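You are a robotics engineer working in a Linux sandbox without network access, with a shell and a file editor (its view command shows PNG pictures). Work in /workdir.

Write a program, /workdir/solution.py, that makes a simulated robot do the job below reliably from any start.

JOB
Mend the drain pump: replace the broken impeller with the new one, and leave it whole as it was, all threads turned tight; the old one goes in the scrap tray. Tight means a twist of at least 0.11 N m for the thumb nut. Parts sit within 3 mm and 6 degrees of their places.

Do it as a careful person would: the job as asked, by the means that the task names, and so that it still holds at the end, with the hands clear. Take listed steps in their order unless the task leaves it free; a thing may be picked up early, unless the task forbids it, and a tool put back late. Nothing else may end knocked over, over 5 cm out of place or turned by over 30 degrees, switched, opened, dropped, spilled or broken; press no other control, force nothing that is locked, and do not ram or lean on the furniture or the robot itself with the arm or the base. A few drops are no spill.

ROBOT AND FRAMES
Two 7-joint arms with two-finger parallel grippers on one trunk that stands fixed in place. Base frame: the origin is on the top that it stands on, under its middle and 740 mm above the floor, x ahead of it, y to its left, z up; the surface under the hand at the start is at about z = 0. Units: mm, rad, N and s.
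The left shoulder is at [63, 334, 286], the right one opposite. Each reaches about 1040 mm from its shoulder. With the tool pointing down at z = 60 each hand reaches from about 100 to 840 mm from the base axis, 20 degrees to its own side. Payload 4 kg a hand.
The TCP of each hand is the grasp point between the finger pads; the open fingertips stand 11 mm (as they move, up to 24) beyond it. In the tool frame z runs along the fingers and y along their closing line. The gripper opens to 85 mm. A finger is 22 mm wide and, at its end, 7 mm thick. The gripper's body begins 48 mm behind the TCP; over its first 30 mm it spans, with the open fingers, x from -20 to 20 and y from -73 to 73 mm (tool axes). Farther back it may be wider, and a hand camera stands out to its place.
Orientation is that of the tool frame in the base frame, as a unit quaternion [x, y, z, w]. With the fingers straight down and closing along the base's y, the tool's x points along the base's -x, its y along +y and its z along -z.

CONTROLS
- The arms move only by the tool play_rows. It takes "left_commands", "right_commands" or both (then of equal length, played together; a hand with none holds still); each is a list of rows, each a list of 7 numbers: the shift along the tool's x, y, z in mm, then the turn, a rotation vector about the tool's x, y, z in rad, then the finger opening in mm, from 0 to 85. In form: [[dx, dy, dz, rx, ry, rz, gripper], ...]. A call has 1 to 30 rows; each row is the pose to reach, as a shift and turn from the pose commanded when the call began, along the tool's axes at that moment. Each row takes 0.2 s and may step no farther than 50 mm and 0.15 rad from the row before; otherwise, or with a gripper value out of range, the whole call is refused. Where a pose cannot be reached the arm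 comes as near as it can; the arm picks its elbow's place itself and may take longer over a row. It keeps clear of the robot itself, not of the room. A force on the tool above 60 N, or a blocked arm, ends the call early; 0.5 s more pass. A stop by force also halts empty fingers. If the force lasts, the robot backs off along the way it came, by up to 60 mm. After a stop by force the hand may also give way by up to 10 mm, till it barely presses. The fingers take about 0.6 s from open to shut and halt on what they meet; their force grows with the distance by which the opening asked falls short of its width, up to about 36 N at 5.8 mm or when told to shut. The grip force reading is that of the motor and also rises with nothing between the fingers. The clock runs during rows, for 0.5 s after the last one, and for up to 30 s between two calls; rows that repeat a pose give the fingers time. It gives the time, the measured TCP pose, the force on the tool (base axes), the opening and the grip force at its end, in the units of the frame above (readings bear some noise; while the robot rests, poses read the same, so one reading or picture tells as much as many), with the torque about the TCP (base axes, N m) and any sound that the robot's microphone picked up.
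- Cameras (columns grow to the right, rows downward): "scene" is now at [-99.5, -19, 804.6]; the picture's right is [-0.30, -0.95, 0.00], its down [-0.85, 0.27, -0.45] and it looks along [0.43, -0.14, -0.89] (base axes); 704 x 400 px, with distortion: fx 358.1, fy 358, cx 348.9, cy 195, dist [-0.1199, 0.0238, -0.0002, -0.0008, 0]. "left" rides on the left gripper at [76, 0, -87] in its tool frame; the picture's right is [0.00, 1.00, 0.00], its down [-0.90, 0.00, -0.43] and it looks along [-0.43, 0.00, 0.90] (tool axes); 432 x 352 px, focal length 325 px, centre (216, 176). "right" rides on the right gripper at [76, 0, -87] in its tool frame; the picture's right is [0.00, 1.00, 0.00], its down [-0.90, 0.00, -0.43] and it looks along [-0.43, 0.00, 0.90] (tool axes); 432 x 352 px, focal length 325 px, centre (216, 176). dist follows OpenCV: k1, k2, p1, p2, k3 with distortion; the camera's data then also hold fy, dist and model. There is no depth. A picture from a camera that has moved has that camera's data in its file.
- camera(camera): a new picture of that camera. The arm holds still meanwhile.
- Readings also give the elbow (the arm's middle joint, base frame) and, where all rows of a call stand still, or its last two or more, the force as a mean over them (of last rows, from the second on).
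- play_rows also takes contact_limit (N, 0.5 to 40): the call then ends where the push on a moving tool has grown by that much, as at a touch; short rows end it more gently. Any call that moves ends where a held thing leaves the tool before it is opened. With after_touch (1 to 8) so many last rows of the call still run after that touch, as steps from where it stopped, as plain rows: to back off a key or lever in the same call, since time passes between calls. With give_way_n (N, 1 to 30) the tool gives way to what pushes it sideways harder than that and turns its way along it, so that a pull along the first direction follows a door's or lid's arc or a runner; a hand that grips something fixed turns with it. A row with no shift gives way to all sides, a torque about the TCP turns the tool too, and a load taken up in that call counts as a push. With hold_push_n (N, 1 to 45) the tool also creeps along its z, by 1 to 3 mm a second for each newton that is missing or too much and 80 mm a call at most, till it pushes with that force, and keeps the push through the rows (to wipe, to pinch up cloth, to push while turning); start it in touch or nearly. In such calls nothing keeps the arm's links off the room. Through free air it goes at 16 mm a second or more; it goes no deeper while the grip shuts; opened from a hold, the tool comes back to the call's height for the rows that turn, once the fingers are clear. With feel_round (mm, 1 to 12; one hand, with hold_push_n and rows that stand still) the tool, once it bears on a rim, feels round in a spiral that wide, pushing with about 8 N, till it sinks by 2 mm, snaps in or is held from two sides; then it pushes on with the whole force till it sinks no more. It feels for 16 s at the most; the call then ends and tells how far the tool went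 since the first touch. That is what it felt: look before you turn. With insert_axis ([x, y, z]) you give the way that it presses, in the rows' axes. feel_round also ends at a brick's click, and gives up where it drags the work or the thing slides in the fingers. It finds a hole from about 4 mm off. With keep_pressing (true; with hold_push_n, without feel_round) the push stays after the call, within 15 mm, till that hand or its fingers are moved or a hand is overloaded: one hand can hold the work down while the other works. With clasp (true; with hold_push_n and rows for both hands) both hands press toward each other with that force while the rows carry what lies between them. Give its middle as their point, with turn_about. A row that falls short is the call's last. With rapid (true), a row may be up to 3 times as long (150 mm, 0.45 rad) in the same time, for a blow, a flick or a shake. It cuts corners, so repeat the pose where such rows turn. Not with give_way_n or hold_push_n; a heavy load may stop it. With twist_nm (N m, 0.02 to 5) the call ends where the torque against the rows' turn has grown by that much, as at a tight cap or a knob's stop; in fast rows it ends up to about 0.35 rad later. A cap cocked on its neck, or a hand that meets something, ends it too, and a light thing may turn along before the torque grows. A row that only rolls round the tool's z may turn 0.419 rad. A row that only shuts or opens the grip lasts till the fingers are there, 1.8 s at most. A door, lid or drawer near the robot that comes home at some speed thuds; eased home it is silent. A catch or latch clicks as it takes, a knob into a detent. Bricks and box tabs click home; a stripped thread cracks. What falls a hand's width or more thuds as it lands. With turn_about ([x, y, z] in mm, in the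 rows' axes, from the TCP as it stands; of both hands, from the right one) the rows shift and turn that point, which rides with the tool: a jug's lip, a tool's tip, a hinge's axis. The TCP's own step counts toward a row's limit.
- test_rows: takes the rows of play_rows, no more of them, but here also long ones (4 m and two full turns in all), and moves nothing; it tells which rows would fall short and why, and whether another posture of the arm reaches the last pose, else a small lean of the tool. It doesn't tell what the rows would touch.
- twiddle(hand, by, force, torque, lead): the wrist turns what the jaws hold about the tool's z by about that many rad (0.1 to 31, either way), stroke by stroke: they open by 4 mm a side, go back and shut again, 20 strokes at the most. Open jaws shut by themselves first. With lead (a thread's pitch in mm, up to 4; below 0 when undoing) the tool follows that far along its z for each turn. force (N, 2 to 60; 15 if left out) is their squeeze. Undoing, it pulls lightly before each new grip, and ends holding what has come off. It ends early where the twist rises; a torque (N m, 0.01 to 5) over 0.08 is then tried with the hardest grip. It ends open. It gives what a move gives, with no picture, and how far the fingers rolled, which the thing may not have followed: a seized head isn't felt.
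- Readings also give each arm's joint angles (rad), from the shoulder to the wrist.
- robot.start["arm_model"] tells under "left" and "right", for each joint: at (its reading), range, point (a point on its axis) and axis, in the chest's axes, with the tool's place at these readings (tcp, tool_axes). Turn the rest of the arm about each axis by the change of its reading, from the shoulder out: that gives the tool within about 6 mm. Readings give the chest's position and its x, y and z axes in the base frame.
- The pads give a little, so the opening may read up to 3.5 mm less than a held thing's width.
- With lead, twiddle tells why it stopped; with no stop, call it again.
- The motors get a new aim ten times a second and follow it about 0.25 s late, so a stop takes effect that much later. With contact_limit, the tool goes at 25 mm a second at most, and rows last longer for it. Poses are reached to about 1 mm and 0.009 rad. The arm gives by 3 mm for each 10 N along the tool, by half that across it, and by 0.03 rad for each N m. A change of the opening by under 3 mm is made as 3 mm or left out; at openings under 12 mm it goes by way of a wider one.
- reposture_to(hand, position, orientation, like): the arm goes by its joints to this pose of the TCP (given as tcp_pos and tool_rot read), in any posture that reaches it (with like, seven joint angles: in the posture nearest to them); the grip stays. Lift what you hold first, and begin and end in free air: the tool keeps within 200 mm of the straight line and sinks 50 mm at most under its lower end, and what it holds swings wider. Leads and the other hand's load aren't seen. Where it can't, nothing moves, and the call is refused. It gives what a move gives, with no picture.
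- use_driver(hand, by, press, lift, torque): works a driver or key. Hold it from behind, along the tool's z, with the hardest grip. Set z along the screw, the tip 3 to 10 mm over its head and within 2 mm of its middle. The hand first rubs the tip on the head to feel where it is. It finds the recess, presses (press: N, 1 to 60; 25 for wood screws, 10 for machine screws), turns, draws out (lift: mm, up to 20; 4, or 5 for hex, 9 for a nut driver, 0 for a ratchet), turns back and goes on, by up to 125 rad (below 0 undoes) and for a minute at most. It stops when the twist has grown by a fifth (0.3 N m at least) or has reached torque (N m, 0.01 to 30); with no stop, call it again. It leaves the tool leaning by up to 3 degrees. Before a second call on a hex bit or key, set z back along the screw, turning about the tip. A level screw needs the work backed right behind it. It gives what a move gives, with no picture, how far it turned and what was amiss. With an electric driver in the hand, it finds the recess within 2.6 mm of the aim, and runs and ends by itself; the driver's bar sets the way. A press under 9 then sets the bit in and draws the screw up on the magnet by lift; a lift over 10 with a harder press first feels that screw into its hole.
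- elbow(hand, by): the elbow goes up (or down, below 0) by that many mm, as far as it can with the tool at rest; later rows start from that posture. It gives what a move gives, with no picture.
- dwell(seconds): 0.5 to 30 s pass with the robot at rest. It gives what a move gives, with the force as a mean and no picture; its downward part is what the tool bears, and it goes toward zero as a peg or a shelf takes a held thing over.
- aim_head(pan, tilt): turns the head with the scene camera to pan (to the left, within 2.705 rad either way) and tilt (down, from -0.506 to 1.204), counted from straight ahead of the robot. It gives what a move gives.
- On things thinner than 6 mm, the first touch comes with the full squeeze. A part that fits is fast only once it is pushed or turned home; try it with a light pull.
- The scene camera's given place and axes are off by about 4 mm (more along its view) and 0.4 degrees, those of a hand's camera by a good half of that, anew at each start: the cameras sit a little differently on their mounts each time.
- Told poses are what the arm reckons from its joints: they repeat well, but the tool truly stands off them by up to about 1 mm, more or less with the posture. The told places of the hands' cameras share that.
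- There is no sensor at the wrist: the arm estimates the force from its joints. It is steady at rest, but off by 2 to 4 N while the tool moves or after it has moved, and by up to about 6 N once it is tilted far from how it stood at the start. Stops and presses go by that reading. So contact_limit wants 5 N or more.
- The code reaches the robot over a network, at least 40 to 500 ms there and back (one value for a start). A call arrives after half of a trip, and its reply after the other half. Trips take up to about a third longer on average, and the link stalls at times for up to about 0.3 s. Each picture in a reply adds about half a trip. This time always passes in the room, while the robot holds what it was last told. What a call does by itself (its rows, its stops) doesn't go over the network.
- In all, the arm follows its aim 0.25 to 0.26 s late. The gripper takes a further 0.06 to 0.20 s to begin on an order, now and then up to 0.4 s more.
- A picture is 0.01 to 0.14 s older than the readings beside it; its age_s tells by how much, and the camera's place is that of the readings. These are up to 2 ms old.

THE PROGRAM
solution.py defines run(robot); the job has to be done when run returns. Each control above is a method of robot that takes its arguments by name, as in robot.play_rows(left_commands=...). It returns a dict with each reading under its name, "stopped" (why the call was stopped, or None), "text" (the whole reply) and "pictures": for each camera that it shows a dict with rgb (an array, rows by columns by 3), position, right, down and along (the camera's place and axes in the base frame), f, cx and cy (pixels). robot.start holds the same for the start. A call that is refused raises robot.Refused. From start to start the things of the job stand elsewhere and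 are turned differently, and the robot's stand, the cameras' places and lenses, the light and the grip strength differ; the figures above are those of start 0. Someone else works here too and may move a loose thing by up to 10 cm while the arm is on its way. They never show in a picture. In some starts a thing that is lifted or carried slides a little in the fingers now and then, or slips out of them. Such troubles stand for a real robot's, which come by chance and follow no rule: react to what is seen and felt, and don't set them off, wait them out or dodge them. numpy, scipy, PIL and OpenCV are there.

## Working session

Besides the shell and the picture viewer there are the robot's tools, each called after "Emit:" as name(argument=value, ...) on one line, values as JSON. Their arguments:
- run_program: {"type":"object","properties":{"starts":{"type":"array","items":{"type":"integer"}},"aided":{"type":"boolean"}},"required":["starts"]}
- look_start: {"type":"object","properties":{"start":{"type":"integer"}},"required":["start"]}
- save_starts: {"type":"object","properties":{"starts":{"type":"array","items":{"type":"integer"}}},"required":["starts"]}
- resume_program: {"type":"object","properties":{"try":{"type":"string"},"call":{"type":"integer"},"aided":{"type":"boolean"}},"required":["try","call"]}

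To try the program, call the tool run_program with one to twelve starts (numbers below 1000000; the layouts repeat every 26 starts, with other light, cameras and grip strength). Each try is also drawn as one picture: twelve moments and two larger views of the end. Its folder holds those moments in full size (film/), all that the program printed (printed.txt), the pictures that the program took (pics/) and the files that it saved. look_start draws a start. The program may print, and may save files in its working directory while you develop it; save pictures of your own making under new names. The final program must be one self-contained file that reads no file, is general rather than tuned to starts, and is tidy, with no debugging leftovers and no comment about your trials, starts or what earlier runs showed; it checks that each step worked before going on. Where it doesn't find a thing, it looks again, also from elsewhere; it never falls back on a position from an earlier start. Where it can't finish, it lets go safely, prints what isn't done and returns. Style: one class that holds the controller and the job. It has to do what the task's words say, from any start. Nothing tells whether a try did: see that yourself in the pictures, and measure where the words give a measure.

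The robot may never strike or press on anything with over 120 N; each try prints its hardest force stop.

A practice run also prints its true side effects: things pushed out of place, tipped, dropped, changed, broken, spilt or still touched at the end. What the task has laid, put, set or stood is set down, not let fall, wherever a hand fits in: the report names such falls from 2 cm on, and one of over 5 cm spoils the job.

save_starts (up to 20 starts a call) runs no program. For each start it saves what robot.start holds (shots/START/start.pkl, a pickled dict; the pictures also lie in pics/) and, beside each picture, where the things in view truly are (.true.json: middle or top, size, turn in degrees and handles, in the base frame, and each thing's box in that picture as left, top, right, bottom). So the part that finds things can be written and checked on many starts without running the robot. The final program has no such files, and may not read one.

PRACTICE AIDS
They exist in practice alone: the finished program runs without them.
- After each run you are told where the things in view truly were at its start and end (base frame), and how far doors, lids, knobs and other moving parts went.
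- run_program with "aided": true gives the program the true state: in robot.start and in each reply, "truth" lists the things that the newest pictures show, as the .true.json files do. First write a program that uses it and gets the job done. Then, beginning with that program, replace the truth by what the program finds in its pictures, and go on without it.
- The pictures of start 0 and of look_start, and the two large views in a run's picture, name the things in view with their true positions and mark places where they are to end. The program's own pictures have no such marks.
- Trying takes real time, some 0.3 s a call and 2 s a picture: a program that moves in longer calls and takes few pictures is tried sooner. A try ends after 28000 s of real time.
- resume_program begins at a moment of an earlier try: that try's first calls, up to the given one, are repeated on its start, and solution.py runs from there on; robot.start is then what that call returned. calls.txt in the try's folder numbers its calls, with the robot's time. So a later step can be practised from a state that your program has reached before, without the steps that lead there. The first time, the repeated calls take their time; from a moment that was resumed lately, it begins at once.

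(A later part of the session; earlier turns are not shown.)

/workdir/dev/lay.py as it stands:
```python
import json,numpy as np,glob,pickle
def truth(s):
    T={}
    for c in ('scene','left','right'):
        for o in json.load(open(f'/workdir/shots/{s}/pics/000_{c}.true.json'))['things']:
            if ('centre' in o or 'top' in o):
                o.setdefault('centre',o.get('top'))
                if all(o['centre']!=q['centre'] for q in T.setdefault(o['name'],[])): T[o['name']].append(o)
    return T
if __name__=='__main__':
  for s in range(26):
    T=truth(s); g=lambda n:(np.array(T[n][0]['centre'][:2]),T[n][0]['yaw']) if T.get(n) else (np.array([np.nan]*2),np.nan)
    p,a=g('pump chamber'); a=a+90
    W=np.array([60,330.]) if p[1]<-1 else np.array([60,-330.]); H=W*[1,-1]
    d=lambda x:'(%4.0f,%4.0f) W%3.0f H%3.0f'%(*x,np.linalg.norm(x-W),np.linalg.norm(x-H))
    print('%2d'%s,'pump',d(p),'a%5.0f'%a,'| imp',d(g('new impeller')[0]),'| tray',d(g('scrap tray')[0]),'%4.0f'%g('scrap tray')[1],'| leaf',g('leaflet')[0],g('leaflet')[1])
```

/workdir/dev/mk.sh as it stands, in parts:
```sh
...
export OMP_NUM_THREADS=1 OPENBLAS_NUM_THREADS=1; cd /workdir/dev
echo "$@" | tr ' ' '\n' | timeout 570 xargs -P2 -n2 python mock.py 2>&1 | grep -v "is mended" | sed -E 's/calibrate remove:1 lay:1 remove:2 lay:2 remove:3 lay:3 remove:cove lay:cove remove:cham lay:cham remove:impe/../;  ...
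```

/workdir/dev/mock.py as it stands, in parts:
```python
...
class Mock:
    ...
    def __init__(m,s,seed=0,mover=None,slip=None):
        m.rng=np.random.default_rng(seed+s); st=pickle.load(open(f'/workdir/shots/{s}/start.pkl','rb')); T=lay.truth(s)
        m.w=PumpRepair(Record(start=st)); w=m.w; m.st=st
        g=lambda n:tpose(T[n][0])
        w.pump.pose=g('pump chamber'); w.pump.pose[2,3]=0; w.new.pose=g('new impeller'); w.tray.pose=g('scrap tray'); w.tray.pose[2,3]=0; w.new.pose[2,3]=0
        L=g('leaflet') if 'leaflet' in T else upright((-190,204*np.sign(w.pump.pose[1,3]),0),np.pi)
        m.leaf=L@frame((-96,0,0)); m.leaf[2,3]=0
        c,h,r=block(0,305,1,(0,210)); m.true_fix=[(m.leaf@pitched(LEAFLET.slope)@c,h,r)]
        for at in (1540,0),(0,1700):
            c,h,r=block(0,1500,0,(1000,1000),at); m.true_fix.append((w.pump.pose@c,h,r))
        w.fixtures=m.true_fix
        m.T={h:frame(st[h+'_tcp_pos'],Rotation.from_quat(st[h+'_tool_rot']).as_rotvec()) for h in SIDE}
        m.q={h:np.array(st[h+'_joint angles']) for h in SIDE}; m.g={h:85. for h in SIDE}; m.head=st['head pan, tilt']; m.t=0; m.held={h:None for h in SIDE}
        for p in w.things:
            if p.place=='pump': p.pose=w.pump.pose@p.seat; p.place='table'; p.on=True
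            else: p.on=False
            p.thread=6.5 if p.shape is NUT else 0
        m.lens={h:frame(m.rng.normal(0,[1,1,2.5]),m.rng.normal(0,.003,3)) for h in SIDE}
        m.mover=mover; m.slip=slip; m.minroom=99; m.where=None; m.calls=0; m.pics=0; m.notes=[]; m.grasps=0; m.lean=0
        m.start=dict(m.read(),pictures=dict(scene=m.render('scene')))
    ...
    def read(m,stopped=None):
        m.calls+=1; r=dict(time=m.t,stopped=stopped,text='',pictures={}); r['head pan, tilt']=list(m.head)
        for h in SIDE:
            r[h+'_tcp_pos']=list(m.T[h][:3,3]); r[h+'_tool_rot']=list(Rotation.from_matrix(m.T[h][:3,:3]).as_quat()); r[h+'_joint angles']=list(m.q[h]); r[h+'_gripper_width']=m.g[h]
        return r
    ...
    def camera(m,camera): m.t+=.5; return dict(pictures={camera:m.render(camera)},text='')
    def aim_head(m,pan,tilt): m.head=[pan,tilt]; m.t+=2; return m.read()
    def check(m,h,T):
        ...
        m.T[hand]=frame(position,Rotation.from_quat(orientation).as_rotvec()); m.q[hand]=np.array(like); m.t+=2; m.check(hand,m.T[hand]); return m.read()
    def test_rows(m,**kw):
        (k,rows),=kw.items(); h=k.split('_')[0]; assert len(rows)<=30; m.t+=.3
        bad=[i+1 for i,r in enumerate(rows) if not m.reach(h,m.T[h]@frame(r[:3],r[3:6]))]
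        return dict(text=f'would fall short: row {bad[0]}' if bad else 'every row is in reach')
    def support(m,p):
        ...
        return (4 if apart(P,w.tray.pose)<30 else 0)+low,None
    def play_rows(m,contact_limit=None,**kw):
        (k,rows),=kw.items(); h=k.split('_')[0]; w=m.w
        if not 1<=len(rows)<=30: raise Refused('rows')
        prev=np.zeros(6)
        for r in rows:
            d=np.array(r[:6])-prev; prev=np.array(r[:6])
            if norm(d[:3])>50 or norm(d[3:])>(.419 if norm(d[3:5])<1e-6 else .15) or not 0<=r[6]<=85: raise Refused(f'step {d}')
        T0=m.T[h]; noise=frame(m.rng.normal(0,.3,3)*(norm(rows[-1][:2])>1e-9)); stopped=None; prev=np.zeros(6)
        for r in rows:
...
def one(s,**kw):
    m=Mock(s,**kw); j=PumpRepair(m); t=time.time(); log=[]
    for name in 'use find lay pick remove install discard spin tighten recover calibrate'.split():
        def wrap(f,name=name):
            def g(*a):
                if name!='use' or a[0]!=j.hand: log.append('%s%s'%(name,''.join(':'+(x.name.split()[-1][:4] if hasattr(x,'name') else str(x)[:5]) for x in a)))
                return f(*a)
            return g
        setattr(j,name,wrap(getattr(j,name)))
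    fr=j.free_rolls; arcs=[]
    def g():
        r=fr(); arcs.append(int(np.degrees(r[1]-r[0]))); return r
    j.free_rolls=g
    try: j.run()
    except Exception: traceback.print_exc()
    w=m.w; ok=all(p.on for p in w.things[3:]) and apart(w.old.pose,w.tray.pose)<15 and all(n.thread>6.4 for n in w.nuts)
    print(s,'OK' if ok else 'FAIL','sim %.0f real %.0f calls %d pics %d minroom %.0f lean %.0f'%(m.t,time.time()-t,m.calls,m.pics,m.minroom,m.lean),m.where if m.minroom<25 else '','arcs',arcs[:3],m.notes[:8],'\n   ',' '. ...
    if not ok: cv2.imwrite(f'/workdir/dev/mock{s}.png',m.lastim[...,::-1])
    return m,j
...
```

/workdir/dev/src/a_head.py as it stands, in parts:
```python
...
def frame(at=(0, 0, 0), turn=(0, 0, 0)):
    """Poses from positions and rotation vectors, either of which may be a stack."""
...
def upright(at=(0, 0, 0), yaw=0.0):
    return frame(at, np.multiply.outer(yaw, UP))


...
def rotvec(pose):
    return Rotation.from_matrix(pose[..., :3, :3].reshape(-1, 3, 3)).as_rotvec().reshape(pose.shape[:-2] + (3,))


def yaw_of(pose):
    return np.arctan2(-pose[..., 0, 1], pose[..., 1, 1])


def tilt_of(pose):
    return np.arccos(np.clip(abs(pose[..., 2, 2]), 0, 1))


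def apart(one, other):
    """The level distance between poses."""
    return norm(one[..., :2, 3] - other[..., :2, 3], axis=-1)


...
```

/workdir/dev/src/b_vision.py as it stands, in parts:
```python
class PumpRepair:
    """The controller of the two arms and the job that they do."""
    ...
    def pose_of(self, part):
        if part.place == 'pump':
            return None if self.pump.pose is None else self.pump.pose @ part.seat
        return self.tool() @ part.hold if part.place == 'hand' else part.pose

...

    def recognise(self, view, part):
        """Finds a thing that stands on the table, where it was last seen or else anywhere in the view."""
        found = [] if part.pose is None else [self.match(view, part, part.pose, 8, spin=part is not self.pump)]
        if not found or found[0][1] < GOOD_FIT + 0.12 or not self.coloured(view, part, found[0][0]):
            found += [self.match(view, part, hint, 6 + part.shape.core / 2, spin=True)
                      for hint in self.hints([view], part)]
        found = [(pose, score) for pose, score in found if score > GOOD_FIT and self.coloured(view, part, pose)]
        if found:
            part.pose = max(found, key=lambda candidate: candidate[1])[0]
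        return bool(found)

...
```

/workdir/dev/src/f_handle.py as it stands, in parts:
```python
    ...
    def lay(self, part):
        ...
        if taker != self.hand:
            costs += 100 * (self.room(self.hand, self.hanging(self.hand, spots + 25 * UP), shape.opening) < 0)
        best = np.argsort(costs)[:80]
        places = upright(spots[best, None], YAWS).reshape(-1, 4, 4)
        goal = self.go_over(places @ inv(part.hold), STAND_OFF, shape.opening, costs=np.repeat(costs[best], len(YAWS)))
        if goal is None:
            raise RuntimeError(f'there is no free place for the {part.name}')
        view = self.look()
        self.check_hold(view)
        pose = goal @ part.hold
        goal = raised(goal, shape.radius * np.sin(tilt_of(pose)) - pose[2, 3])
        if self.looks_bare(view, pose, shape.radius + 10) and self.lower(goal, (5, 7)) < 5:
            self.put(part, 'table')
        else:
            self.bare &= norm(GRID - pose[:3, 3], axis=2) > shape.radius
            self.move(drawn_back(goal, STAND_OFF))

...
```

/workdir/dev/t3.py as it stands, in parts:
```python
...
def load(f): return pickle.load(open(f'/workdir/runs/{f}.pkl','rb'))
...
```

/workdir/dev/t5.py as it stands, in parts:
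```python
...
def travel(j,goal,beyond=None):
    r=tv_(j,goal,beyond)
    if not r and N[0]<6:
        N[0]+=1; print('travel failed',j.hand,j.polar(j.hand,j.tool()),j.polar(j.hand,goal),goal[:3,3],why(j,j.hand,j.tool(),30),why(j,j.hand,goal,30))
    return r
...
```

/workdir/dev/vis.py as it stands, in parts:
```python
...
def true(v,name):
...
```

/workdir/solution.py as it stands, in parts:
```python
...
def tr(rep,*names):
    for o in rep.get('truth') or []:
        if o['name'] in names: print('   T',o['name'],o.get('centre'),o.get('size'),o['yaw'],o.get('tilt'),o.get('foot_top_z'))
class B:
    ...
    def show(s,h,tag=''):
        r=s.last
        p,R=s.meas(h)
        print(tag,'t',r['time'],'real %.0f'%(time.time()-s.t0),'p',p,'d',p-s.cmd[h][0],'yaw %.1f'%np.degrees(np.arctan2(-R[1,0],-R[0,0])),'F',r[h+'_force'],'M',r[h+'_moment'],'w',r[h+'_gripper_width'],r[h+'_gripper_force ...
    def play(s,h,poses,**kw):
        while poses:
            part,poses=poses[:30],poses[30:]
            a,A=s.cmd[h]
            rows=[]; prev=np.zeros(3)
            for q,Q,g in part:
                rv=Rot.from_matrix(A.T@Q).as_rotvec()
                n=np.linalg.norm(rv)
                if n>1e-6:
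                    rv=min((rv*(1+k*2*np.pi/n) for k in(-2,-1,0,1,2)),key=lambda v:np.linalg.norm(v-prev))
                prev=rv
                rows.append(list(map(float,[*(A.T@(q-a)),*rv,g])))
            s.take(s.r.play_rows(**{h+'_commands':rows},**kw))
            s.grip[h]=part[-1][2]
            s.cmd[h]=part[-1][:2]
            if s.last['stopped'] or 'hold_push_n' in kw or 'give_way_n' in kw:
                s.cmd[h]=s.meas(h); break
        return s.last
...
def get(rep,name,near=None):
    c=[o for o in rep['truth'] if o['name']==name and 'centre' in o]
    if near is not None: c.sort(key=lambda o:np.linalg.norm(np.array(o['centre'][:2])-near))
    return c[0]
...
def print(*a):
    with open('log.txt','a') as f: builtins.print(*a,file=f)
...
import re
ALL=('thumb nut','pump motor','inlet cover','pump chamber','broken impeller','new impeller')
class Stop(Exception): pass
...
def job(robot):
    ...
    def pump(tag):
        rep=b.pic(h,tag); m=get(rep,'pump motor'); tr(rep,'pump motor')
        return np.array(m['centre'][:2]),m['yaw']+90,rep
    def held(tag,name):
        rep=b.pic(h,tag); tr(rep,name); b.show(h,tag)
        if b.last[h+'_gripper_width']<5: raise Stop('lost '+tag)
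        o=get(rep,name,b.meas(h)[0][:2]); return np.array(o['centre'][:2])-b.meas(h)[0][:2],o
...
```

```bash
cd /workdir/dev; cat > tail.py <<'EOF'


# ---------------------------------------------------------------- development logging
import time, traceback, pickle
np.set_printoptions(suppress=True, precision=1, linewidth=220, floatmode='fixed')
LOG = open('log.txt', 'w', buffering=1)
def say(*a): print(*a, file=LOG)
def pp(T): return 'None' if T is None else '(%.1f %.1f %.1f y%.1f t%.1f)' % (*T[:3, 3], np.degrees(yaw_of(T)), np.degrees(tilt_of(T)))
def short(x):
    if hasattr(x, 'name'): return x.name
    if isinstance(x, np.ndarray): return pp(x) if x.shape == (4, 4) else str(x.shape)
    if isinstance(x, Record): return 'view'
    if isinstance(x, (float, np.floating)): return '%.2f' % x
    if isinstance(x, (tuple, list)): return '[' + ','.join(map(short, x)) + ']'
    return str(x)
def tpose(o):
    a = np.radians(o['yaw'] + 90); c = np.array((o.get('centre') or o['top'])[:2], float)
    if o['name'] == 'inlet cover': c = c - 14.4 * np.array([np.cos(a), np.sin(a)])
    return upright((*c, o['foot_top_z'][0] if 'foot_top_z' in o else 0), a)
class Spy:
    def __init__(s, r): s.r, s.start, s.Refused, s.n, s.t, s.truth, s.job, s.pics, s.t0 = r, r.start, r.Refused, 0, 0, None, None, 0, time.time()
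    def __getattr__(s, name):
        def call(**kw):
            s.n += 1
            try: rep = getattr(s.r, name)(**kw)
            except Exception as e:
                say('      #%d %s REFUSED %s' % (s.n, name, e)); raise
            s.t = rep.get('time', s.t)
            if name == 'camera':
                s.truth = rep.get('truth'); s.pics += 1; say('      #%d camera %s' % (s.n, kw['camera']))
            elif name == 'test_rows':
                if 'fall short' in rep['text']: say('      #%d test' % s.n, rep['text'][:260].replace('\n', ' '))
            elif name != 'aim_head':
                h = kw.get('hand') or [k for k in kw if k.endswith('_commands')][0].split('_')[0]
                T = frame(rep[h + '_tcp_pos'], Rotation.from_quat(rep[h + '_tool_rot']).as_rotvec())
                extra = [l for l in rep['text'].split('\n') if l and not l.startswith(('left_', 'right_', 'time', 'chest', 'head', 'stopped')) and 'joints allow' not in l]
                rows = kw.get(h + '_commands')
                say('      #%d t%.0f %s %s' % (s.n, s.t, name[:4], h[0]), 'n%d' % len(rows) if rows else '', 'cl%s' % kw['contact_limit'] if 'contact_limit' in kw else '', pp(T),
                    'F', np.array(rep[h + '_force']), 'Mz%.2f' % rep[h + '_moment'][2], 'w%.1f' % rep[h + '_gripper_width'], 'q3,7 %.1f %.1f' % (rep[h + '_joint angles'][2], rep[h + '_joint angles'][6]),
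                    ('STOP ' + rep['stopped'][:90]) if rep['stopped'] else '', ' | '.join(extra)[:200])
            return rep
        return call
def run(robot):
    spy = Spy(robot); job = PumpRepair(spy); depth = [0]
    def true_of(part, P):
        key = part.name.rstrip(' 123')
        if part is job.pump: c = [tpose(o) for o in spy.truth or [] if 'pump' in o['name'] and 'chamber' not in o['name'] and ('centre' in o or 'top' in o)]
        else: c = [tpose(o) for o in spy.truth or [] if o['name'] == key and ('centre' in o or 'top' in o)]
        return 'true ' + pp(min(c, key=lambda T: apart(T, P))) if c and P is not None else ''
    def wrap(name, quiet=False):
        f = getattr(job, name)
        def g(*a, **k):
            if not quiet: say(' ' * depth[0] + '> %s %s  t%.0f real %.0f' % (name, ' '.join(map(short, a)), spy.t, time.time() - spy.t0))
            depth[0] += 1
            try: r = f(*a, **k)
            finally: depth[0] -= 1
            if name == 'recognise': say('     rec', a[1].name, r, pp(a[1].pose), true_of(a[1], a[1].pose), ' '.join(scores))
            elif name == 'check_hold': say('     hold', job.held.name, pp(job.held.hold), 'at', pp(job.pose_of(job.held)), true_of(job.held, job.pose_of(job.held)), ' '.join(scores))
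            elif name == 'match': scores.append('%.2f' % r[1])
            elif name == 'calibrate': say('     lens', job.lens[job.main][:3, 3], 1000 * rotvec(job.lens[job.main]), pp(job.pump.pose), 'tray', pp(job.tray.pose), 'new', pp(job.new.pose), 'leaf', pp(job.fixtures[-1][0]), len(job.fixtures))
            elif name == 'travel':
                if not r: say('     travel failed', pp(a[0]))
            elif r is not None: say('     %s =' % name, short(r), ' '.join(scores) if name == 'rise_of' else '')
            if name in ('recognise', 'check_hold', 'rise_of'): scores.clear()
            return r
        setattr(job, name, g)
    scores = []
    for n in 'get_ready calibrate find lay pick remove install discard spin wiggle tighten recover inspect put withdraw stow'.split(): wrap(n)
    for n in 'recognise check_hold match rise_of go_over travel free_rolls lower looks_bare reach_for take'.split(): wrap(n, True)
    try: job.run()
    except Exception: say(traceback.format_exc()); print('EXCEPTION', traceback.format_exc()[-400:])
    say('END t%.0f calls %d pics %d real %.0f' % (spy.t, spy.n, spy.pics, time.time() - spy.t0))
EOF
cat > build.sh <<'EOF'
#!/bin/bash
cd /workdir; cat dev/src/[a-h]_*.py > solution.py; [ "$1" = dev ] && cat dev/tail.py >> solution.py; python -m py_compile solution.py && wc -l solution.py
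EOF
chmod +x build.sh; ./build.sh dev
cat > t6.py <<'EOF'
import mock,os,sys
os.chdir('/tmp')
ns={}
exec(open('/workdir/solution.py').read(),ns)
m=mock.Mock(int(sys.argv[1]))
rd=m.read
def read(st=None):
    r=rd(st)
    for h in('left','right'): r[h+'_force']=[0,0,0]; r[h+'_moment']=[0,0,0]
    return r
m.read=read
ns['run'](m)
EOF
python t6.py 7; head -70 /tmp/log.txt; tail -3 /tmp/log.txt; python -c "
import json;[print(o['name']) for o in json.load(open('/workdir/shots/0/pics/000_scene.true.json'))['things']]"
```

```text
1230 solution.py
The pump is mended.
> get_ready   t0 real 0
     rec pump True (158.3 -5.3 0.0 y-0.1 t0.0)  0.72
 > stow right  t0 real 2
      #1 t2 repo r   (409.7 48.8 518.1 y-70.2 t32.7) F [0 0 0] Mz0.00 w85.0 q3,7 -0.0 1.2  
      #2 t4 repo r   (346.7 -18.5 788.3 y-132.6 t65.4) F [0 0 0] Mz0.00 w85.0 q3,7 0.0 0.0  
      #3 t6 repo r   (97.9 -204.7 1064.6 y-106.8 t68.8) F [0 0 0] Mz0.00 w85.0 q3,7 0.0 0.0  
 > stow left  t6 real 2
      #4 t8 repo l   (480.3 489.3 454.1 y-52.4 t21.4) F [0 0 0] Mz0.00 w85.0 q3,7 0.3 -1.8  
      #5 t10 repo l   (496.1 497.4 614.7 y-115.6 t43.3) F [0 0 0] Mz0.00 w85.0 q3,7 0.1 -0.9  
      #6 t12 repo l   (457.6 475.2 788.3 y-159.9 t65.4) F [0 0 0] Mz0.00 w85.0 q3,7 0.0 0.0  
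      #7 t14 repo l   (431.6 308.1 869.1 y176.6 t76.9) F [0 0 0] Mz0.00 w85.0 q3,7 0.0 0.0  
      #8 t16 repo l   (333.1 192.0 944.0 y153.2 t88.3) F [0 0 0] Mz0.00 w85.0 q3,7 0.0 0.0  
      #9 t18 repo l   (203.9 157.0 1010.1 y129.8 t80.2) F [0 0 0] Mz0.00 w85.0 q3,7 0.0 0.0  
      #10 t20 repo l   (96.8 204.3 1064.6 y106.3 t68.8) F [0 0 0] Mz0.00 w85.0 q3,7 0.0 0.0  
      #12 camera scene
      #14 camera scene
      #16 camera scene
      #18 camera scene
      #19 t32 repo l   (179.0 -76.2 788.3 y106.3 t65.4) F [0 0 0] Mz0.00 w85.0 q3,7 0.0 0.0  
      #20 t34 repo l   (153.0 12.5 418.9 y106.3 t0.1) F [0 0 0] Mz0.00 w85.0 q3,7 0.0 0.0  
 > calibrate   t34 real 4
      #22 t36 play l n5  (157.9 -5.3 260.4 y105.0 t0.0) F [0 0 0] Mz0.00 w85.0 q3,7 0.0 0.0  
     go_over = (158.3 -5.3 260.0 y105.0 t0.0) 
      #23 camera left
     rec pump True (159.7 -1.0 0.0 y-0.2 t0.0)  0.86
      #25 t42 play l n20  (159.2 -0.8 190.0 y-15.0 t0.0) F [0 0 0] Mz0.00 w85.0 q3,7 0.0 2.1  
     go_over = (159.7 -1.0 190.0 y-15.0 t0.0) 
      #26 camera left
     rec pump True (159.2 0.5 0.0 y-0.2 t0.0)  0.86
      #28 t47 play l n18  (159.0 0.5 190.3 y108.4 t0.0) F [0 0 0] Mz0.00 w85.0 q3,7 0.0 -0.0  
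      #29 t51 play l n17  (158.9 0.6 190.2 y-135.0 t0.0) F [0 0 0] Mz0.00 w85.0 q3,7 0.0 -2.1  
     go_over = (159.2 0.5 190.0 y-135.0 t0.0) 
      #30 camera left
     rec pump True (160.8 0.4 0.0 y-0.2 t0.0)  0.87
      #32 t56 play l n18  (160.8 0.6 190.0 y105.0 t0.0) F [0 0 0] Mz0.00 w85.0 q3,7 0.0 0.0  
     go_over = (160.8 0.4 190.0 y105.0 t0.0) 
      #33 camera left
     rec pump True (159.9 -0.9 0.0 y-0.2 t0.0)  0.86
     lens [ 0.2  0.4 -0.0] [-1.9 -2.4 -1.1] (160.0 -0.0 0.0 y-0.1 t0.0) tray (123.0 167.0 0.0 y-0.0 t0.0) new (30.0 149.0 0.0 y-0.0 t0.0) leaf (503.8 66.0 5.0 y-2.1 t0.0) 9
> remove thumb nut 1  t56 real 4
      #35 t59 play l n3  (210.2 0.3 179.1 y119.9 t0.0) F [0 0 0] Mz0.00 w31.0 q3,7 0.0 -0.1  
     go_over = (210.0 -0.1 124.3 y119.9 t0.0) 
      #36 camera left
     rec pump True (160.2 0.1 -0.0 y-0.1 t0.0)  0.83
      #37 t63 play l n8 cl8 (210.2 -0.1 124.3 y119.9 t0.0) F [0 0 0] Mz0.00 w31.0 q3,7 0.0 -0.1  
     reach_for = True 
 > spin -45.87  t63 real 5
     free_rolls = [-2.21,2.40] 
      #40 t72 play l n20  (210.2 -0.1 125.0 y-114.9 t0.0) F [0 0 0] Mz0.00 w28.0 q3,7 0.0 -2.3  
      #41 t82 play l n26  (210.2 -0.1 125.8 y-114.9 t0.0) F [0 0 0] Mz0.00 w28.0 q3,7 0.0 -2.3  
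      #42 t92 play l n26  (210.2 -0.1 126.5 y-114.9 t0.0) F [0 0 0] Mz0.00 w28.0 q3,7 0.0 -2.3  
      #43 t103 play l n26  (210.2 -0.1 127.2 y-114.9 t0.0) F [0 0 0] Mz0.00 w28.0 q3,7 0.0 -2.3  
      #44 t113 play l n26  (210.2 -0.1 128.0 y-114.9 t0.0) F [0 0 0] Mz0.00 w28.0 q3,7 0.0 -2.3  
      #45 t124 play l n26  (210.2 -0.1 128.7 y-114.9 t0.0) F [0 0 0] Mz0.00 w28.0 q3,7 0.0 -2.3  
      #46 t134 play l n26  (210.2 -0.1 129.4 y-114.9 t0.0) F [0 0 0] Mz0.00 w28.0 q3,7 0.0 -2.3  
      #47 t144 play l n26  (210.2 -0.1 130.2 y-114.9 t0.0) F [0 0 0] Mz0.00 w28.0 q3,7 0.0 -2.3  
      #48 t155 play l n26  (210.2 -0.1 130.9 y-114.9 t0.0) F [0 0 0] Mz0.00 w28.0 q3,7 0.0 -2.3  
      #49 t165 play l n26  (210.2 -0.1 131.6 y-114.9 t0.0) F [0 0 0] Mz0.00 w28.0 q3,7 0.0 -2.3  
      #50 t168 play l n6  (210.2 -0.1 131.6 y113.7 t0.0) F [0 0 0] Mz0.00 w28.0 q3,7 0.0 0.0  
      #51 camera left
     rec pump True (160.2 0.1 -0.0 y-0.1 t0.0)  0.70
      #52 t170 play l n1  (210.2 -0.1 131.6 y113.7 t0.0) F [0 0 0] Mz0.00 w21.0 q3,7 0.0 0.0  
     take = True 
      #53 t172 play l n4 cl7 (209.6 -0.2 146.3 y113.7 t0.0) F [0 0 0] Mz0.00 w21.0 q3,7 0.0 0.0  
      #54 camera left
     rec pump True (160.2 0.1 -0.0 y-0.1 t0.0)  0.77
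      #55 t173 play l n1  (209.7 0.4 168.1 y113.7 t0.0) F [0 0 0] Mz0.00 w21.0 q3,7 0.0 0.0  
> lay thumb nut 1  t173 real 5
      #57 t175 play l n6  (302.8 71.1 84.8 y128.7 t0.0) F [0 0 0] Mz0.00 w21.0 q3,7 0.0 0.1  
     go_over = (303.0 71.0 29.6 y128.7 t0.0) 
> withdraw   t1081 real 21
      #371 t1083 play l n2 cl15 (138.7 45.2 220.2 y84.2 t0.0) F [0 0 0] Mz0.00 w31.0 q3,7 0.0 0.4  
END t1083 calls 371 pics 61 real 21
new impeller
pump chamber
inlet cover
thumb nut
thumb nut
thumb nut
scrap tray
leaflet
```

```bash
cd /workdir/dev; export OMP_NUM_THREADS=1 OPENBLAS_NUM_THREADS=1; (for s in $(seq 0 25); do echo "$s,$((3 + s % 6)),"; done; for s in $(seq 0 25); do echo "$s,,$((1 + s % 12))"; done) | nohup nice -n 19 xargs -P1 -n4 python mock.py > mk3.txt 2>&1 &
```

```text
(no output)
```

Emit:
run_program(starts=[0,1,2,5,7,8,9,11,13,15,19,21], aided=true)

```text
start 0: the program ran to its end; ended at 1221 s after 506 calls; force stops 0; side effects: none; picture: runs/018_start0/film.png
truly, at the start (base frame, mm): new impeller middle [271.0, -99.0, 11.0], turned -113.0 degrees; pump chamber middle [160.0, -200.0, 76.0], turned -90.0 degrees; inlet cover middle [175.0, -200.0, 108.0], turned -90.0 degrees; thumb nut middle [210.0, -200.0, 104.0], turned -90.0 degrees; thumb nut middle [139.0, -155.0, 104.0], turned -90.0 degrees; thumb nut middle [139.0, -245.0, 104.0], turned -90.0 degrees; scrap tray top [183.0, 92.0, 4.0], turned -98.0 degrees; leaflet middle [461.0, -259.0, 133.0], turned -94.0 degrees
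truly, at the end (base frame, mm): pump chamber middle [150.0, -204.0, 76.0], turned -90.0 degrees; inlet cover middle [165.0, -204.0, 108.0], turned -90.0 degrees; thumb nut middle [201.0, -204.0, 104.0], turned 25.0 degrees; thumb nut middle [130.0, -249.0, 105.0], turned -170.0 degrees; broken impeller middle [183.0, 95.0, 15.0], turned -68.0 degrees; scrap tray top [183.0, 92.0, 4.0], turned -98.0 degrees; pump motor middle [151.0, -204.0, 55.0], turned -90.0 degrees; leaflet middle [461.0, -259.0, 133.0], turned -94.0 degrees; scrap tray middle [183.0, 92.0, 13.0], turned -98.0 degrees
Stopped: the thumb nuts do not get tight. Not done: tightening the thumb nuts.

start 1: the program ran to its end; ended at 1247 s after 418 calls; force stops 0; side effects: none; picture: runs/018_start1/film.png
truly, at the start (base frame, mm): new impeller middle [52.0, 138.0, 11.0], turned 135.0 degrees; pump chamber middle [184.0, 241.0, 76.0], turned -135.0 degrees; inlet cover middle [194.0, 230.0, 108.0], turned -135.0 degrees; thumb nut middle [219.0, 205.0, 104.0], turned -135.0 degrees; thumb nut middle [201.0, 287.0, 104.0], turned -135.0 degrees; thumb nut middle [137.0, 223.0, 104.0], turned -135.0 degrees; scrap tray top [303.0, 440.0, 4.0], turned -161.0 degrees; leaflet middle [376.0, 100.0, 133.0], turned -144.0 degrees; scrap tray middle [303.0, 440.0, 13.0], turned -161.0 degrees; pump motor middle [184.0, 240.0, 55.0], turned -135.0 degrees
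truly, at the end (base frame, mm): pump chamber middle [183.0, 241.0, 76.0], turned -136.0 degrees; inlet cover middle [193.0, 230.0, 108.0], turned -137.0 degrees; thumb nut middle [218.0, 205.0, 104.0], turned -30.0 degrees; thumb nut middle [201.0, 287.0, 104.0], turned -48.0 degrees; thumb nut middle [136.0, 224.0, 104.0], turned -25.0 degrees; pump motor middle [184.0, 241.0, 55.0], turned -136.0 degrees; scrap tray middle [303.0, 440.0, 13.0], turned -161.0 degrees; leaflet middle [376.0, 100.0, 133.0], turned -144.0 degrees
The pump chamber slipped from the fingers.
The pump is mended.

start 2: the program ran to its end; ended at 486 s after 156 calls; force stops 0; side effects: none; picture: runs/018_start2/film.png
truly, at the start (base frame, mm): new impeller middle [336.0, -411.0, 11.0], turned -131.0 degrees; pump chamber middle [184.0, -241.0, 76.0], turned -45.0 degrees; inlet cover middle [194.0, -230.0, 108.0], turned -45.0 degrees; thumb nut middle [219.0, -205.0, 104.0], turned -45.0 degrees; thumb nut middle [137.0, -223.0, 104.0], turned -45.0 degrees; thumb nut middle [201.0, -287.0, 104.0], turned -45.0 degrees; scrap tray top [68.0, -115.0, 4.0], turned -79.0 degrees; leaflet middle [398.0, -12.0, 133.0], turned -44.0 degrees; pump motor middle [184.0, -240.0, 55.0], turned -45.0 degrees
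truly, at the end (base frame, mm): pump chamber middle [183.0, -240.0, 76.0], turned -44.0 degrees; inlet cover middle [-124.0, 150.0, 18.0], turned -105.0 degrees; thumb nut middle [345.0, -202.0, 8.0], turned 74.0 degrees; thumb nut middle [176.0, -55.0, 8.0], turned 59.0 degrees; broken impeller middle [183.0, -240.0, 74.0], turned -44.0 degrees; pump motor middle [183.0, -240.0, 55.0], turned -44.0 degrees; scrap tray middle [68.0, -115.0, 13.0], turned -79.0 degrees; leaflet middle [398.0, -12.0, 133.0], turned -44.0 degrees
Stopped: there is no free place for the pump chamber. Not done: taking off the pump chamber; putting the broken impeller in the scrap tray; fitting the new impeller; fitting the pump chamber; fitting the inlet cover; fitting the thumb nut 3; fitting the thumb nut 2; fitting the thumb nut 1; tightening the thumb nuts.

start 5: the program ran to its end; ended at 1245 s after 428 calls; force stops 0; side effects: none; picture: runs/018_start5/film.png
truly, at the start (base frame, mm): new impeller middle [343.0, -366.0, 11.0], turned -105.0 degrees; pump chamber middle [184.0, -241.0, 76.0], turned -45.0 degrees; inlet cover middle [194.0, -230.0, 108.0], turned -45.0 degrees; thumb nut middle [219.0, -205.0, 104.0], turned -45.0 degrees; thumb nut middle [137.0, -223.0, 104.0], turned -45.0 degrees; thumb nut middle [201.0, -287.0, 104.0], turned -45.0 degrees; scrap tray top [6.0, -154.0, 4.0], turned -11.0 degrees; leaflet middle [380.0, -75.0, 133.0], turned -31.0 degrees
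truly, at the end (base frame, mm): new impeller middle [200.0, -251.0, 74.0], turned -100.0 degrees; pump chamber middle [200.0, -250.0, 76.0], turned -40.0 degrees; inlet cover middle [210.0, -239.0, 108.0], turned -40.0 degrees; thumb nut middle [232.0, -212.0, 104.0], turned 59.0 degrees; thumb nut middle [152.0, -238.0, 104.0], turned 111.0 degrees; thumb nut middle [222.0, -295.0, 104.0], turned 23.0 degrees; broken impeller middle [6.0, -154.0, 15.0], turned -101.0 degrees; scrap tray top [6.0, -154.0, 4.0], turned -11.0 degrees; pump motor middle [200.0, -250.0, 55.0], turned -40.0 degrees; scrap tray middle [6.0, -154.0, 13.0], turned -11.0 degrees; leaflet middle [377.0, -76.0, 133.0], turned -30.0 degrees
The pump is mended.

start 7: the program ran to its end; ended at 1073 s after 389 calls; force stops 0; side effects: none; picture: runs/018_start7/film.png
truly, at the start (base frame, mm): new impeller middle [22.0, 151.0, 11.0], turned -27.0 degrees; pump chamber middle [160.0, 0.0, 76.0], turned -90.0 degrees; inlet cover middle [174.0, 0.0, 108.0], turned -90.0 degrees; thumb nut middle [210.0, 0.0, 104.0], turned -90.0 degrees; thumb nut middle [139.0, 45.0, 104.0], turned -90.0 degrees; thumb nut middle [139.0, -45.0, 104.0], turned -90.0 degrees; scrap tray top [124.0, 174.0, 4.0], turned -84.0 degrees; leaflet middle [502.0, 67.0, 133.0], turned -90.0 degrees; pump motor middle [160.0, 0.0, 55.0], turned -90.0 degrees; scrap tray middle [124.0, 174.0, 13.0], turned -84.0 degrees
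truly, at the end (base frame, mm): pump chamber middle [162.0, 1.0, 76.0], turned -90.0 degrees; inlet cover middle [177.0, 1.0, 108.0], turned -90.0 degrees; thumb nut middle [212.0, 1.0, 104.0], turned -57.0 degrees; thumb nut middle [141.0, 46.0, 104.0], turned -5.0 degrees; thumb nut middle [141.0, -44.0, 104.0], turned -50.0 degrees; pump motor middle [162.0, 1.0, 55.0], turned -90.0 degrees; scrap tray middle [124.0, 174.0, 13.0], turned -84.0 degrees; leaflet middle [502.0, 67.0, 133.0], turned -90.0 degrees
The pump is mended.

start 8: the program ran to its end; ended at 1109 s after 513 calls; force stops 0; side effects: none; picture: runs/018_start8/film.png
truly, at the start (base frame, mm): new impeller middle [144.0, 55.0, 11.0], turned 129.0 degrees; pump chamber middle [160.0, 200.0, 76.0], turned -90.0 degrees; inlet cover middle [174.0, 200.0, 108.0], turned -90.0 degrees; thumb nut middle [210.0, 200.0, 104.0], turned -90.0 degrees; thumb nut middle [139.0, 245.0, 104.0], turned -90.0 degrees; thumb nut middle [139.0, 155.0, 104.0], turned -90.0 degrees; leaflet middle [464.0, 173.0, 133.0], turned -73.0 degrees; pump motor middle [160.0, 200.0, 55.0], turned -90.0 degrees; scrap tray middle [206.0, 479.0, 13.0], turned -112.0 degrees
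truly, at the end (base frame, mm): pump chamber middle [160.0, 203.0, 76.0], turned -89.0 degrees; inlet cover middle [175.0, 204.0, 108.0], turned -89.0 degrees; thumb nut middle [303.0, 71.0, 8.0], turned -35.0 degrees; thumb nut middle [167.0, 249.0, 70.0], turned -75.0 degrees; thumb nut middle [140.0, 157.0, 104.0], turned 139.0 degrees
Stopped: the thumb nut 2 is not to be found. Not done: fitting the thumb nut 2; fitting the thumb nut 1; tightening the thumb nuts.

start 9: the program ran to its end; ended at 537 s after 211 calls; force stops 0; side effects: none; picture: runs/018_start9/film.png
truly, at the start (base frame, mm): new impeller middle [163.0, -325.0, 11.0], turned 68.0 degrees; pump chamber middle [160.0, -200.0, 76.0], turned -90.0 degrees; inlet cover middle [175.0, -200.0, 108.0], turned -90.0 degrees; thumb nut middle [210.0, -200.0, 104.0], turned -90.0 degrees; thumb nut middle [139.0, -155.0, 104.0], turned -90.0 degrees; thumb nut middle [139.0, -245.0, 104.0], turned -90.0 degrees; scrap tray top [181.0, 13.0, 4.0], turned -63.0 degrees; leaflet middle [363.0, -311.0, 133.0], turned -89.0 degrees
truly, at the end (base frame, mm): pump chamber middle [127.0, -205.0, 76.0], turned -78.0 degrees; inlet cover middle [142.0, -202.0, 108.0], turned -77.0 degrees; thumb nut middle [303.0, 29.0, 8.0], turned 21.0 degrees; thumb nut middle [282.0, 114.0, 8.0], turned 28.0 degrees; thumb nut middle [117.0, -255.0, 110.0], turned -52.0 degrees; broken impeller middle [128.0, -206.0, 74.0], turned -77.0 degrees; scrap tray top [181.0, 13.0, 4.0], turned -63.0 degrees; pump motor middle [128.0, -206.0, 55.0], turned -77.0 degrees; leaflet middle [363.0, -311.0, 133.0], turned -89.0 degrees; scrap tray middle [181.0, 13.0, 13.0], turned -63.0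 degrees
Stopped: the thumb nut 3 did not get to the table. Not done: taking off the thumb nut 3; taking off the inlet cover; taking off the pump chamber; putting the broken impeller in the scrap tray; fitting the new impeller; fitting the pump chamber; fitting the inlet cover; fitting the thumb nut 3; fitting the thumb nut 2; fitting the thumb nut 1; tightening the thumb nuts.

start 11: the program ran to its end; ended at 1143 s after 449 calls; force stops 0; side effects: none; picture: runs/018_start11/film.png
truly, at the start (base frame, mm): new impeller middle [-1.0, 209.0, 11.0], turned 62.0 degrees; pump chamber middle [113.0, 170.0, 76.0], turned -135.0 degrees; inlet cover middle [123.0, 159.0, 108.0], turned -135.0 degrees; thumb nut middle [149.0, 134.0, 104.0], turned -135.0 degrees; thumb nut middle [130.0, 217.0, 104.0], turned -135.0 degrees; thumb nut middle [66.0, 153.0, 104.0], turned -135.0 degrees; scrap tray top [298.0, 389.0, 4.0], turned -107.0 degrees; leaflet middle [369.0, 75.0, 133.0], turned -147.0 degrees; scrap tray middle [298.0, 389.0, 13.0], turned -107.0 degrees; pump motor middle [113.0, 170.0, 55.0], turned -135.0 degrees
truly, at the end (base frame, mm): pump chamber middle [114.0, 168.0, 76.0], turned -136.0 degrees; inlet cover middle [123.0, 157.0, 108.0], turned -136.0 degrees; thumb nut middle [149.0, 132.0, 104.0], turned 51.0 degrees; thumb nut middle [132.0, 215.0, 104.0], turned -93.0 degrees; thumb nut middle [67.0, 152.0, 104.0], turned -91.0 degrees; scrap tray top [298.0, 389.0, 4.0], turned -107.0 degrees; pump motor middle [114.0, 168.0, 55.0], turned -136.0 degrees; leaflet middle [369.0, 75.0, 133.0], turned -147.0 degrees; scrap tray middle [298.0, 389.0, 13.0], turned -107.0 degrees
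The pump is mended.

start 13: the program ran to its end; ended at 1000 s after 483 calls; force stops 0; side effects: none; picture: runs/018_start13/film.png
truly, at the start (base frame, mm): new impeller middle [104.0, 168.0, 11.0], turned -165.0 degrees; pump chamber middle [90.0, -150.0, 76.0], turned 90.0 degrees; inlet cover middle [76.0, -150.0, 108.0], turned 90.0 degrees; thumb nut middle [40.0, -150.0, 104.0], turned 90.0 degrees; thumb nut middle [111.0, -195.0, 104.0], turned 90.0 degrees; thumb nut middle [111.0, -105.0, 104.0], turned 90.0 degrees; scrap tray top [239.0, -333.0, 4.0], turned 122.0 degrees; scrap tray middle [239.0, -333.0, 13.0], turned 122.0 degrees
truly, at the end (base frame, mm): new impeller middle [88.0, -142.0, 74.0], turned -149.0 degrees; pump chamber middle [88.0, -142.0, 76.0], turned 90.0 degrees; inlet cover middle [76.0, -147.0, 120.0], turned 90.0 degrees; thumb nut middle [241.0, -118.0, 8.0], turned -159.0 degrees; thumb nut middle [261.0, -202.0, 8.0], turned 164.0 degrees; thumb nut middle [198.0, 8.0, 8.0], turned -150.0 degrees; pump motor middle [88.0, -142.0, 55.0], turned 91.0 degrees; leaflet middle [-191.0, -190.0, 133.0], turned 84.0 degrees; scrap tray middle [239.0, -333.0, 13.0], turned 122.0 degrees
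Stopped: the inlet cover did not get to the table. Not done: fitting the inlet cover; fitting the thumb nut 3; fitting the thumb nut 2; fitting the thumb nut 1; tightening the thumb nuts.

start 15: the program ran to its end; ended at 975 s after 360 calls; force stops 0; side effects: none; picture: runs/018_start15/film.png
truly, at the start (base frame, mm): new impeller middle [195.0, -296.0, 11.0], turned -162.0 degrees; pump chamber middle [160.0, -100.0, 76.0], turned -90.0 degrees; inlet cover middle [174.0, -100.0, 108.0], turned -90.0 degrees; thumb nut middle [210.0, -100.0, 104.0], turned -90.0 degrees; thumb nut middle [139.0, -55.0, 104.0], turned -90.0 degrees; thumb nut middle [139.0, -145.0, 104.0], turned -90.0 degrees; scrap tray top [20.0, 153.0, 4.0], turned -126.0 degrees; leaflet middle [350.0, -215.0, 133.0], turned -86.0 degrees; pump motor middle [160.0, -100.0, 55.0], turned -90.0 degrees
truly, at the end (base frame, mm): new impeller middle [164.0, -102.0, 74.0], turned 151.0 degrees; pump chamber middle [164.0, -102.0, 76.0], turned -90.0 degrees; inlet cover middle [178.0, -102.0, 108.0], turned -90.0 degrees; thumb nut middle [214.0, -102.0, 104.0], turned 17.0 degrees; thumb nut middle [142.0, -57.0, 104.0], turned 14.0 degrees; thumb nut middle [143.0, -147.0, 104.0], turned -40.0 degrees; broken impeller middle [23.0, 150.0, 15.0], turned -66.0 degrees; scrap tray top [21.0, 153.0, 4.0], turned -126.0 degrees; pump motor middle [164.0, -102.0, 55.0], turned -90.0 degrees; leaflet middle [350.0, -215.0, 133.0], turned -86.0 degrees; scrap tray middle [21.0, 153.0, 13.0], turned -126.0 degrees
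The pump is mended.

start 19: the program ran to its end; ended at 504 s after 152 calls; force stops 0; side effects: none; picture: runs/018_start19/film.png
truly, at the start (base frame, mm): new impeller middle [337.0, -527.0, 11.0], turned -123.0 degrees; pump chamber middle [184.0, -241.0, 76.0], turned -45.0 degrees; inlet cover middle [194.0, -230.0, 108.0], turned -45.0 degrees; thumb nut middle [219.0, -205.0, 104.0], turned -45.0 degrees; thumb nut middle [137.0, -223.0, 104.0], turned -45.0 degrees; thumb nut middle [201.0, -287.0, 104.0], turned -45.0 degrees; scrap tray top [59.0, -122.0, 4.0], turned -65.0 degrees; leaflet middle [300.0, 56.0, 133.0], turned -33.0 degrees
truly, at the end (base frame, mm): pump chamber middle [184.0, -240.0, 76.0], turned -44.0 degrees; inlet cover middle [517.0, -189.0, 18.0], turned -15.0 degrees; thumb nut middle [345.0, -203.0, 8.0], turned 49.0 degrees; broken impeller middle [184.0, -239.0, 74.0], turned -44.0 degrees; scrap tray top [59.0, -122.0, 4.0], turned -65.0 degrees; pump motor middle [184.0, -239.0, 55.0], turned -44.0 degrees; scrap tray middle [59.0, -122.0, 13.0], turned -65.0 degrees; leaflet middle [300.0, 56.0, 133.0], turned -33.0 degrees
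Stopped: there is no free place for the pump chamber. Not done: taking off the pump chamber; putting the broken impeller in the scrap tray; fitting the new impeller; fitting the pump chamber; fitting the inlet cover; fitting the thumb nut 3; fitting the thumb nut 2; fitting the thumb nut 1; tightening the thumb nuts.

start 21: the program ran to its end; ended at 1118 s after 384 calls; force stops 0; side effects: none; picture: runs/018_start21/film.png
truly, at the start (base frame, mm): new impeller middle [210.0, 92.0, 11.0], turned -178.0 degrees; pump chamber middle [184.0, 241.0, 76.0], turned -135.0 degrees; inlet cover middle [194.0, 230.0, 108.0], turned -135.0 degrees; thumb nut middle [219.0, 205.0, 104.0], turned -135.0 degrees; thumb nut middle [201.0, 287.0, 104.0], turned -135.0 degrees; thumb nut middle [137.0, 223.0, 104.0], turned -135.0 degrees; scrap tray top [341.0, 450.0, 4.0], turned -151.0 degrees; leaflet middle [430.0, 72.0, 133.0], turned -137.0 degrees; scrap tray middle [341.0, 450.0, 13.0], turned -151.0 degrees; pump motor middle [184.0, 240.0, 55.0], turned -135.0 degrees
truly, at the end (base frame, mm): pump chamber middle [184.0, 238.0, 76.0], turned -136.0 degrees; inlet cover middle [193.0, 227.0, 108.0], turned -136.0 degrees; thumb nut middle [218.0, 202.0, 104.0], turned -61.0 degrees; thumb nut middle [201.0, 285.0, 104.0], turned -34.0 degrees; thumb nut middle [136.0, 222.0, 104.0], turned -116.0 degrees; scrap tray top [341.0, 451.0, 4.0], turned -151.0 degrees; pump motor middle [183.0, 238.0, 55.0], turned -136.0 degrees; scrap tray middle [341.0, 451.0, 13.0], turned -151.0 degrees; leaflet middle [430.0, 72.0, 133.0], turned -137.0 degrees
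The pump is mended.
```

```bash
cd /workdir; for s in 0 1 2 5 7 8 9 11 13 15 19 21; do tail -1 runs/018_start$s/log.txt; done; cat dev/mk3.txt | grep -v "is mended" | sed -E 's/calibrate remove:1 lay:1 remove:2 lay:2 remove:3 lay:3 remove:cove lay:cove remove:cham lay:cham remove:impe/../; s/pick:cham install:cham pick:cove install:cove pick:3 install:3 pick:2 install:2 pick:1 install:1/../; s/Not done.*//; s/:impe//g' | grep -A1 -B1 FAIL | cut -c1-330; grep -c OK dev/mk3.txt
```

```text
END t1221 calls 506 pics 69 real 2945
END t1246 calls 418 pics 63 real 2929
END t486 calls 156 pics 25 real 1152
END t1245 calls 428 pics 65 real 2987
END t1072 calls 389 pics 65 real 2639
END t1109 calls 513 pics 107 real 2299
END t537 calls 211 pics 41 real 1313
END t1143 calls 449 pics 68 real 2782
END t1000 calls 483 pics 78 real 2364
END t975 calls 360 pics 60 real 2490
END t504 calls 152 pics 25 real 1174
END t1118 calls 384 pics 60 real 2737
Stopped: the new impeller did not get to the pump. 
3 FAIL sim 602 real 20 calls 142 pics 55 minroom 56 lean 0  arcs [264, 264, 264] [] 
    use:left .. discard discard pick pick find pick find pick find pick find pick find pick find pick find pick find pick find pick find pick find pick find pick find pick find pick find pick find pick find pick find pick find pick find pick find pick find pick find
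--
Stopped: the right arm cannot make way. 
12 FAIL sim 747 real 22 calls 186 pics 46 minroom -1 lean 22 ('right', array([ 540., -162.,   77.]), 731) arcs [264, 264, 61] ['709 MOVED new impeller [  88.61 -503.39]'] 
    use:left .. discard discard pick use:right find pick pick pick install lay pick use:left
--
Stopped: the left arm cannot make way. 
20 FAIL sim 631 real 16 calls 145 pics 39 minroom 57 lean 0  arcs [264, 264, 136] [] 
    use:right .. discard discard pick use:left find use:right
--
Stopped: there is no free place for the pump chamber. 
23 FAIL sim 522 real 11 calls 110 pics 26 minroom 24 lean 0 ('left', array([102., 134., 260.]), 497) arcs [264, 136, 264] [] 
    use:left calibrate remove:1 lay:1 remove:2 lay:2 remove:3 lay:3 remove:cove lay:cove remove:cham lay:cham lay:cham
--
Stopped: the new impeller is not to be found. 
0 FAIL sim 825 real 33 calls 206 pics 73 minroom -7 lean 0 ('right', array([ 661., -112.,  199.]), 736) arcs [264, 264, 61] ['530 SLIP inlet cover'] 
    use:left calibrate remove:1 lay:1 remove:2 lay:2 remove:3 lay:3 remove:cove lay:cove recover find:cove remove:cham lay:cham remove discard pick find use:right
--
Stopped: the pump chamber did not get to the pump. 
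1 FAIL sim 642 real 78 calls 162 pics 60 minroom 30 lean 0  arcs [264, 264, 136] ['516 SLIP pump chamber'] 
    use:right calibrate remove:1 lay:1 remove:2 lay:2 remove:3 lay:3 remove:cove lay:cove remove:cham lay:cham recover find:cham remove discard discard pick pick install pick:cham find:cham pick:cham find:cham pick:cham find:cham pick:cham find:cham pick:cham find:cham pick:cham find:cham pick:cham find:cham pick:cham find:cham 
--
Stopped: the broken impeller is not to be found. 
2 FAIL sim 813 real 29 calls 202 pics 71 minroom -7 lean 0 ('left', array([236., 407., 420.]), 788) arcs [264, 136, 218] ['569 SLIP broken impeller'] 
    use:left .. discard recover find use:right use:left use:right
Stopped: the new impeller did not get to the pump. 
3 FAIL sim 602 real 19 calls 142 pics 55 minroom 56 lean 0  arcs [264, 264, 264] [] 
    use:left .. discard discard pick pick find pick find pick find pick find pick find pick find pick find pick find pick find pick find pick find pick find pick find pick find pick find pick find pick find pick find pick find pick find pick find pick find pick find
--
Stopped: the right arm cannot make way. 
12 FAIL sim 719 real 21 calls 176 pics 43 minroom -9 lean 22 ('right', array([ 551., -228.,   77.]), 703) arcs [264, 264, 61] ['541 SLIP inlet cover', '718 out of reach right [469.01  89.55 219.9 ]'] 
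    use:left calibrate remove:1 lay:1 remove:2 lay:2 remove:3 lay:3 remove:cove lay:cove recover find:cove remove:cham lay:cham remove discard discard pick use:right find pick install lay pick use:left
--
Stopped: the pump chamber did not get to the pump. 
13 FAIL sim 828 real 36 calls 232 pics 62 minroom 19 lean 22 ('left', array([-304.,   94.,   77.]), 587) arcs [264, 136, 264] ['510 SLIP pump chamber'] 
    use:left calibrate remove:1 lay:1 remove:2 lay:2 remove:3 lay:3 remove:cove lay:cove remove:cham lay:cham recover find:cham remove discard discard pick pick install lay pick install pick:cham install:cham lay:cham pick:cham install:cham lay:cham pick:cham install:cham lay:cham pick:cham install:cham lay:cham pick:cham instal
--
Stopped: the left arm cannot make way. 
20 FAIL sim 631 real 18 calls 145 pics 39 minroom 57 lean 0  arcs [264, 264, 136] [] 
    use:right .. discard discard pick use:left find use:right
--
Stopped: there is no free place for the pump chamber. 
23 FAIL sim 522 real 11 calls 110 pics 26 minroom 24 lean 0 ('left', array([102., 134., 260.]), 497) arcs [264, 136, 264] [] 
    use:left calibrate remove:1 lay:1 remove:2 lay:2 remove:3 lay:3 remove:cove lay:cove remove:cham lay:cham lay:cham
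--
Stopped: the right arm cannot make way. 
25 FAIL sim 841 real 98 calls 204 pics 79 minroom 8 lean 0 ('right', array([605., 129., 199.]), 813) arcs [264, 264, 136] ['522 SLIP pump chamber'] 
    use:right calibrate remove:1 lay:1 remove:2 lay:2 remove:3 lay:3 remove:cove lay:cove remove:cham lay:cham recover find:cham remove discard discard pick pick install pick:cham find:cham use:left
39
```

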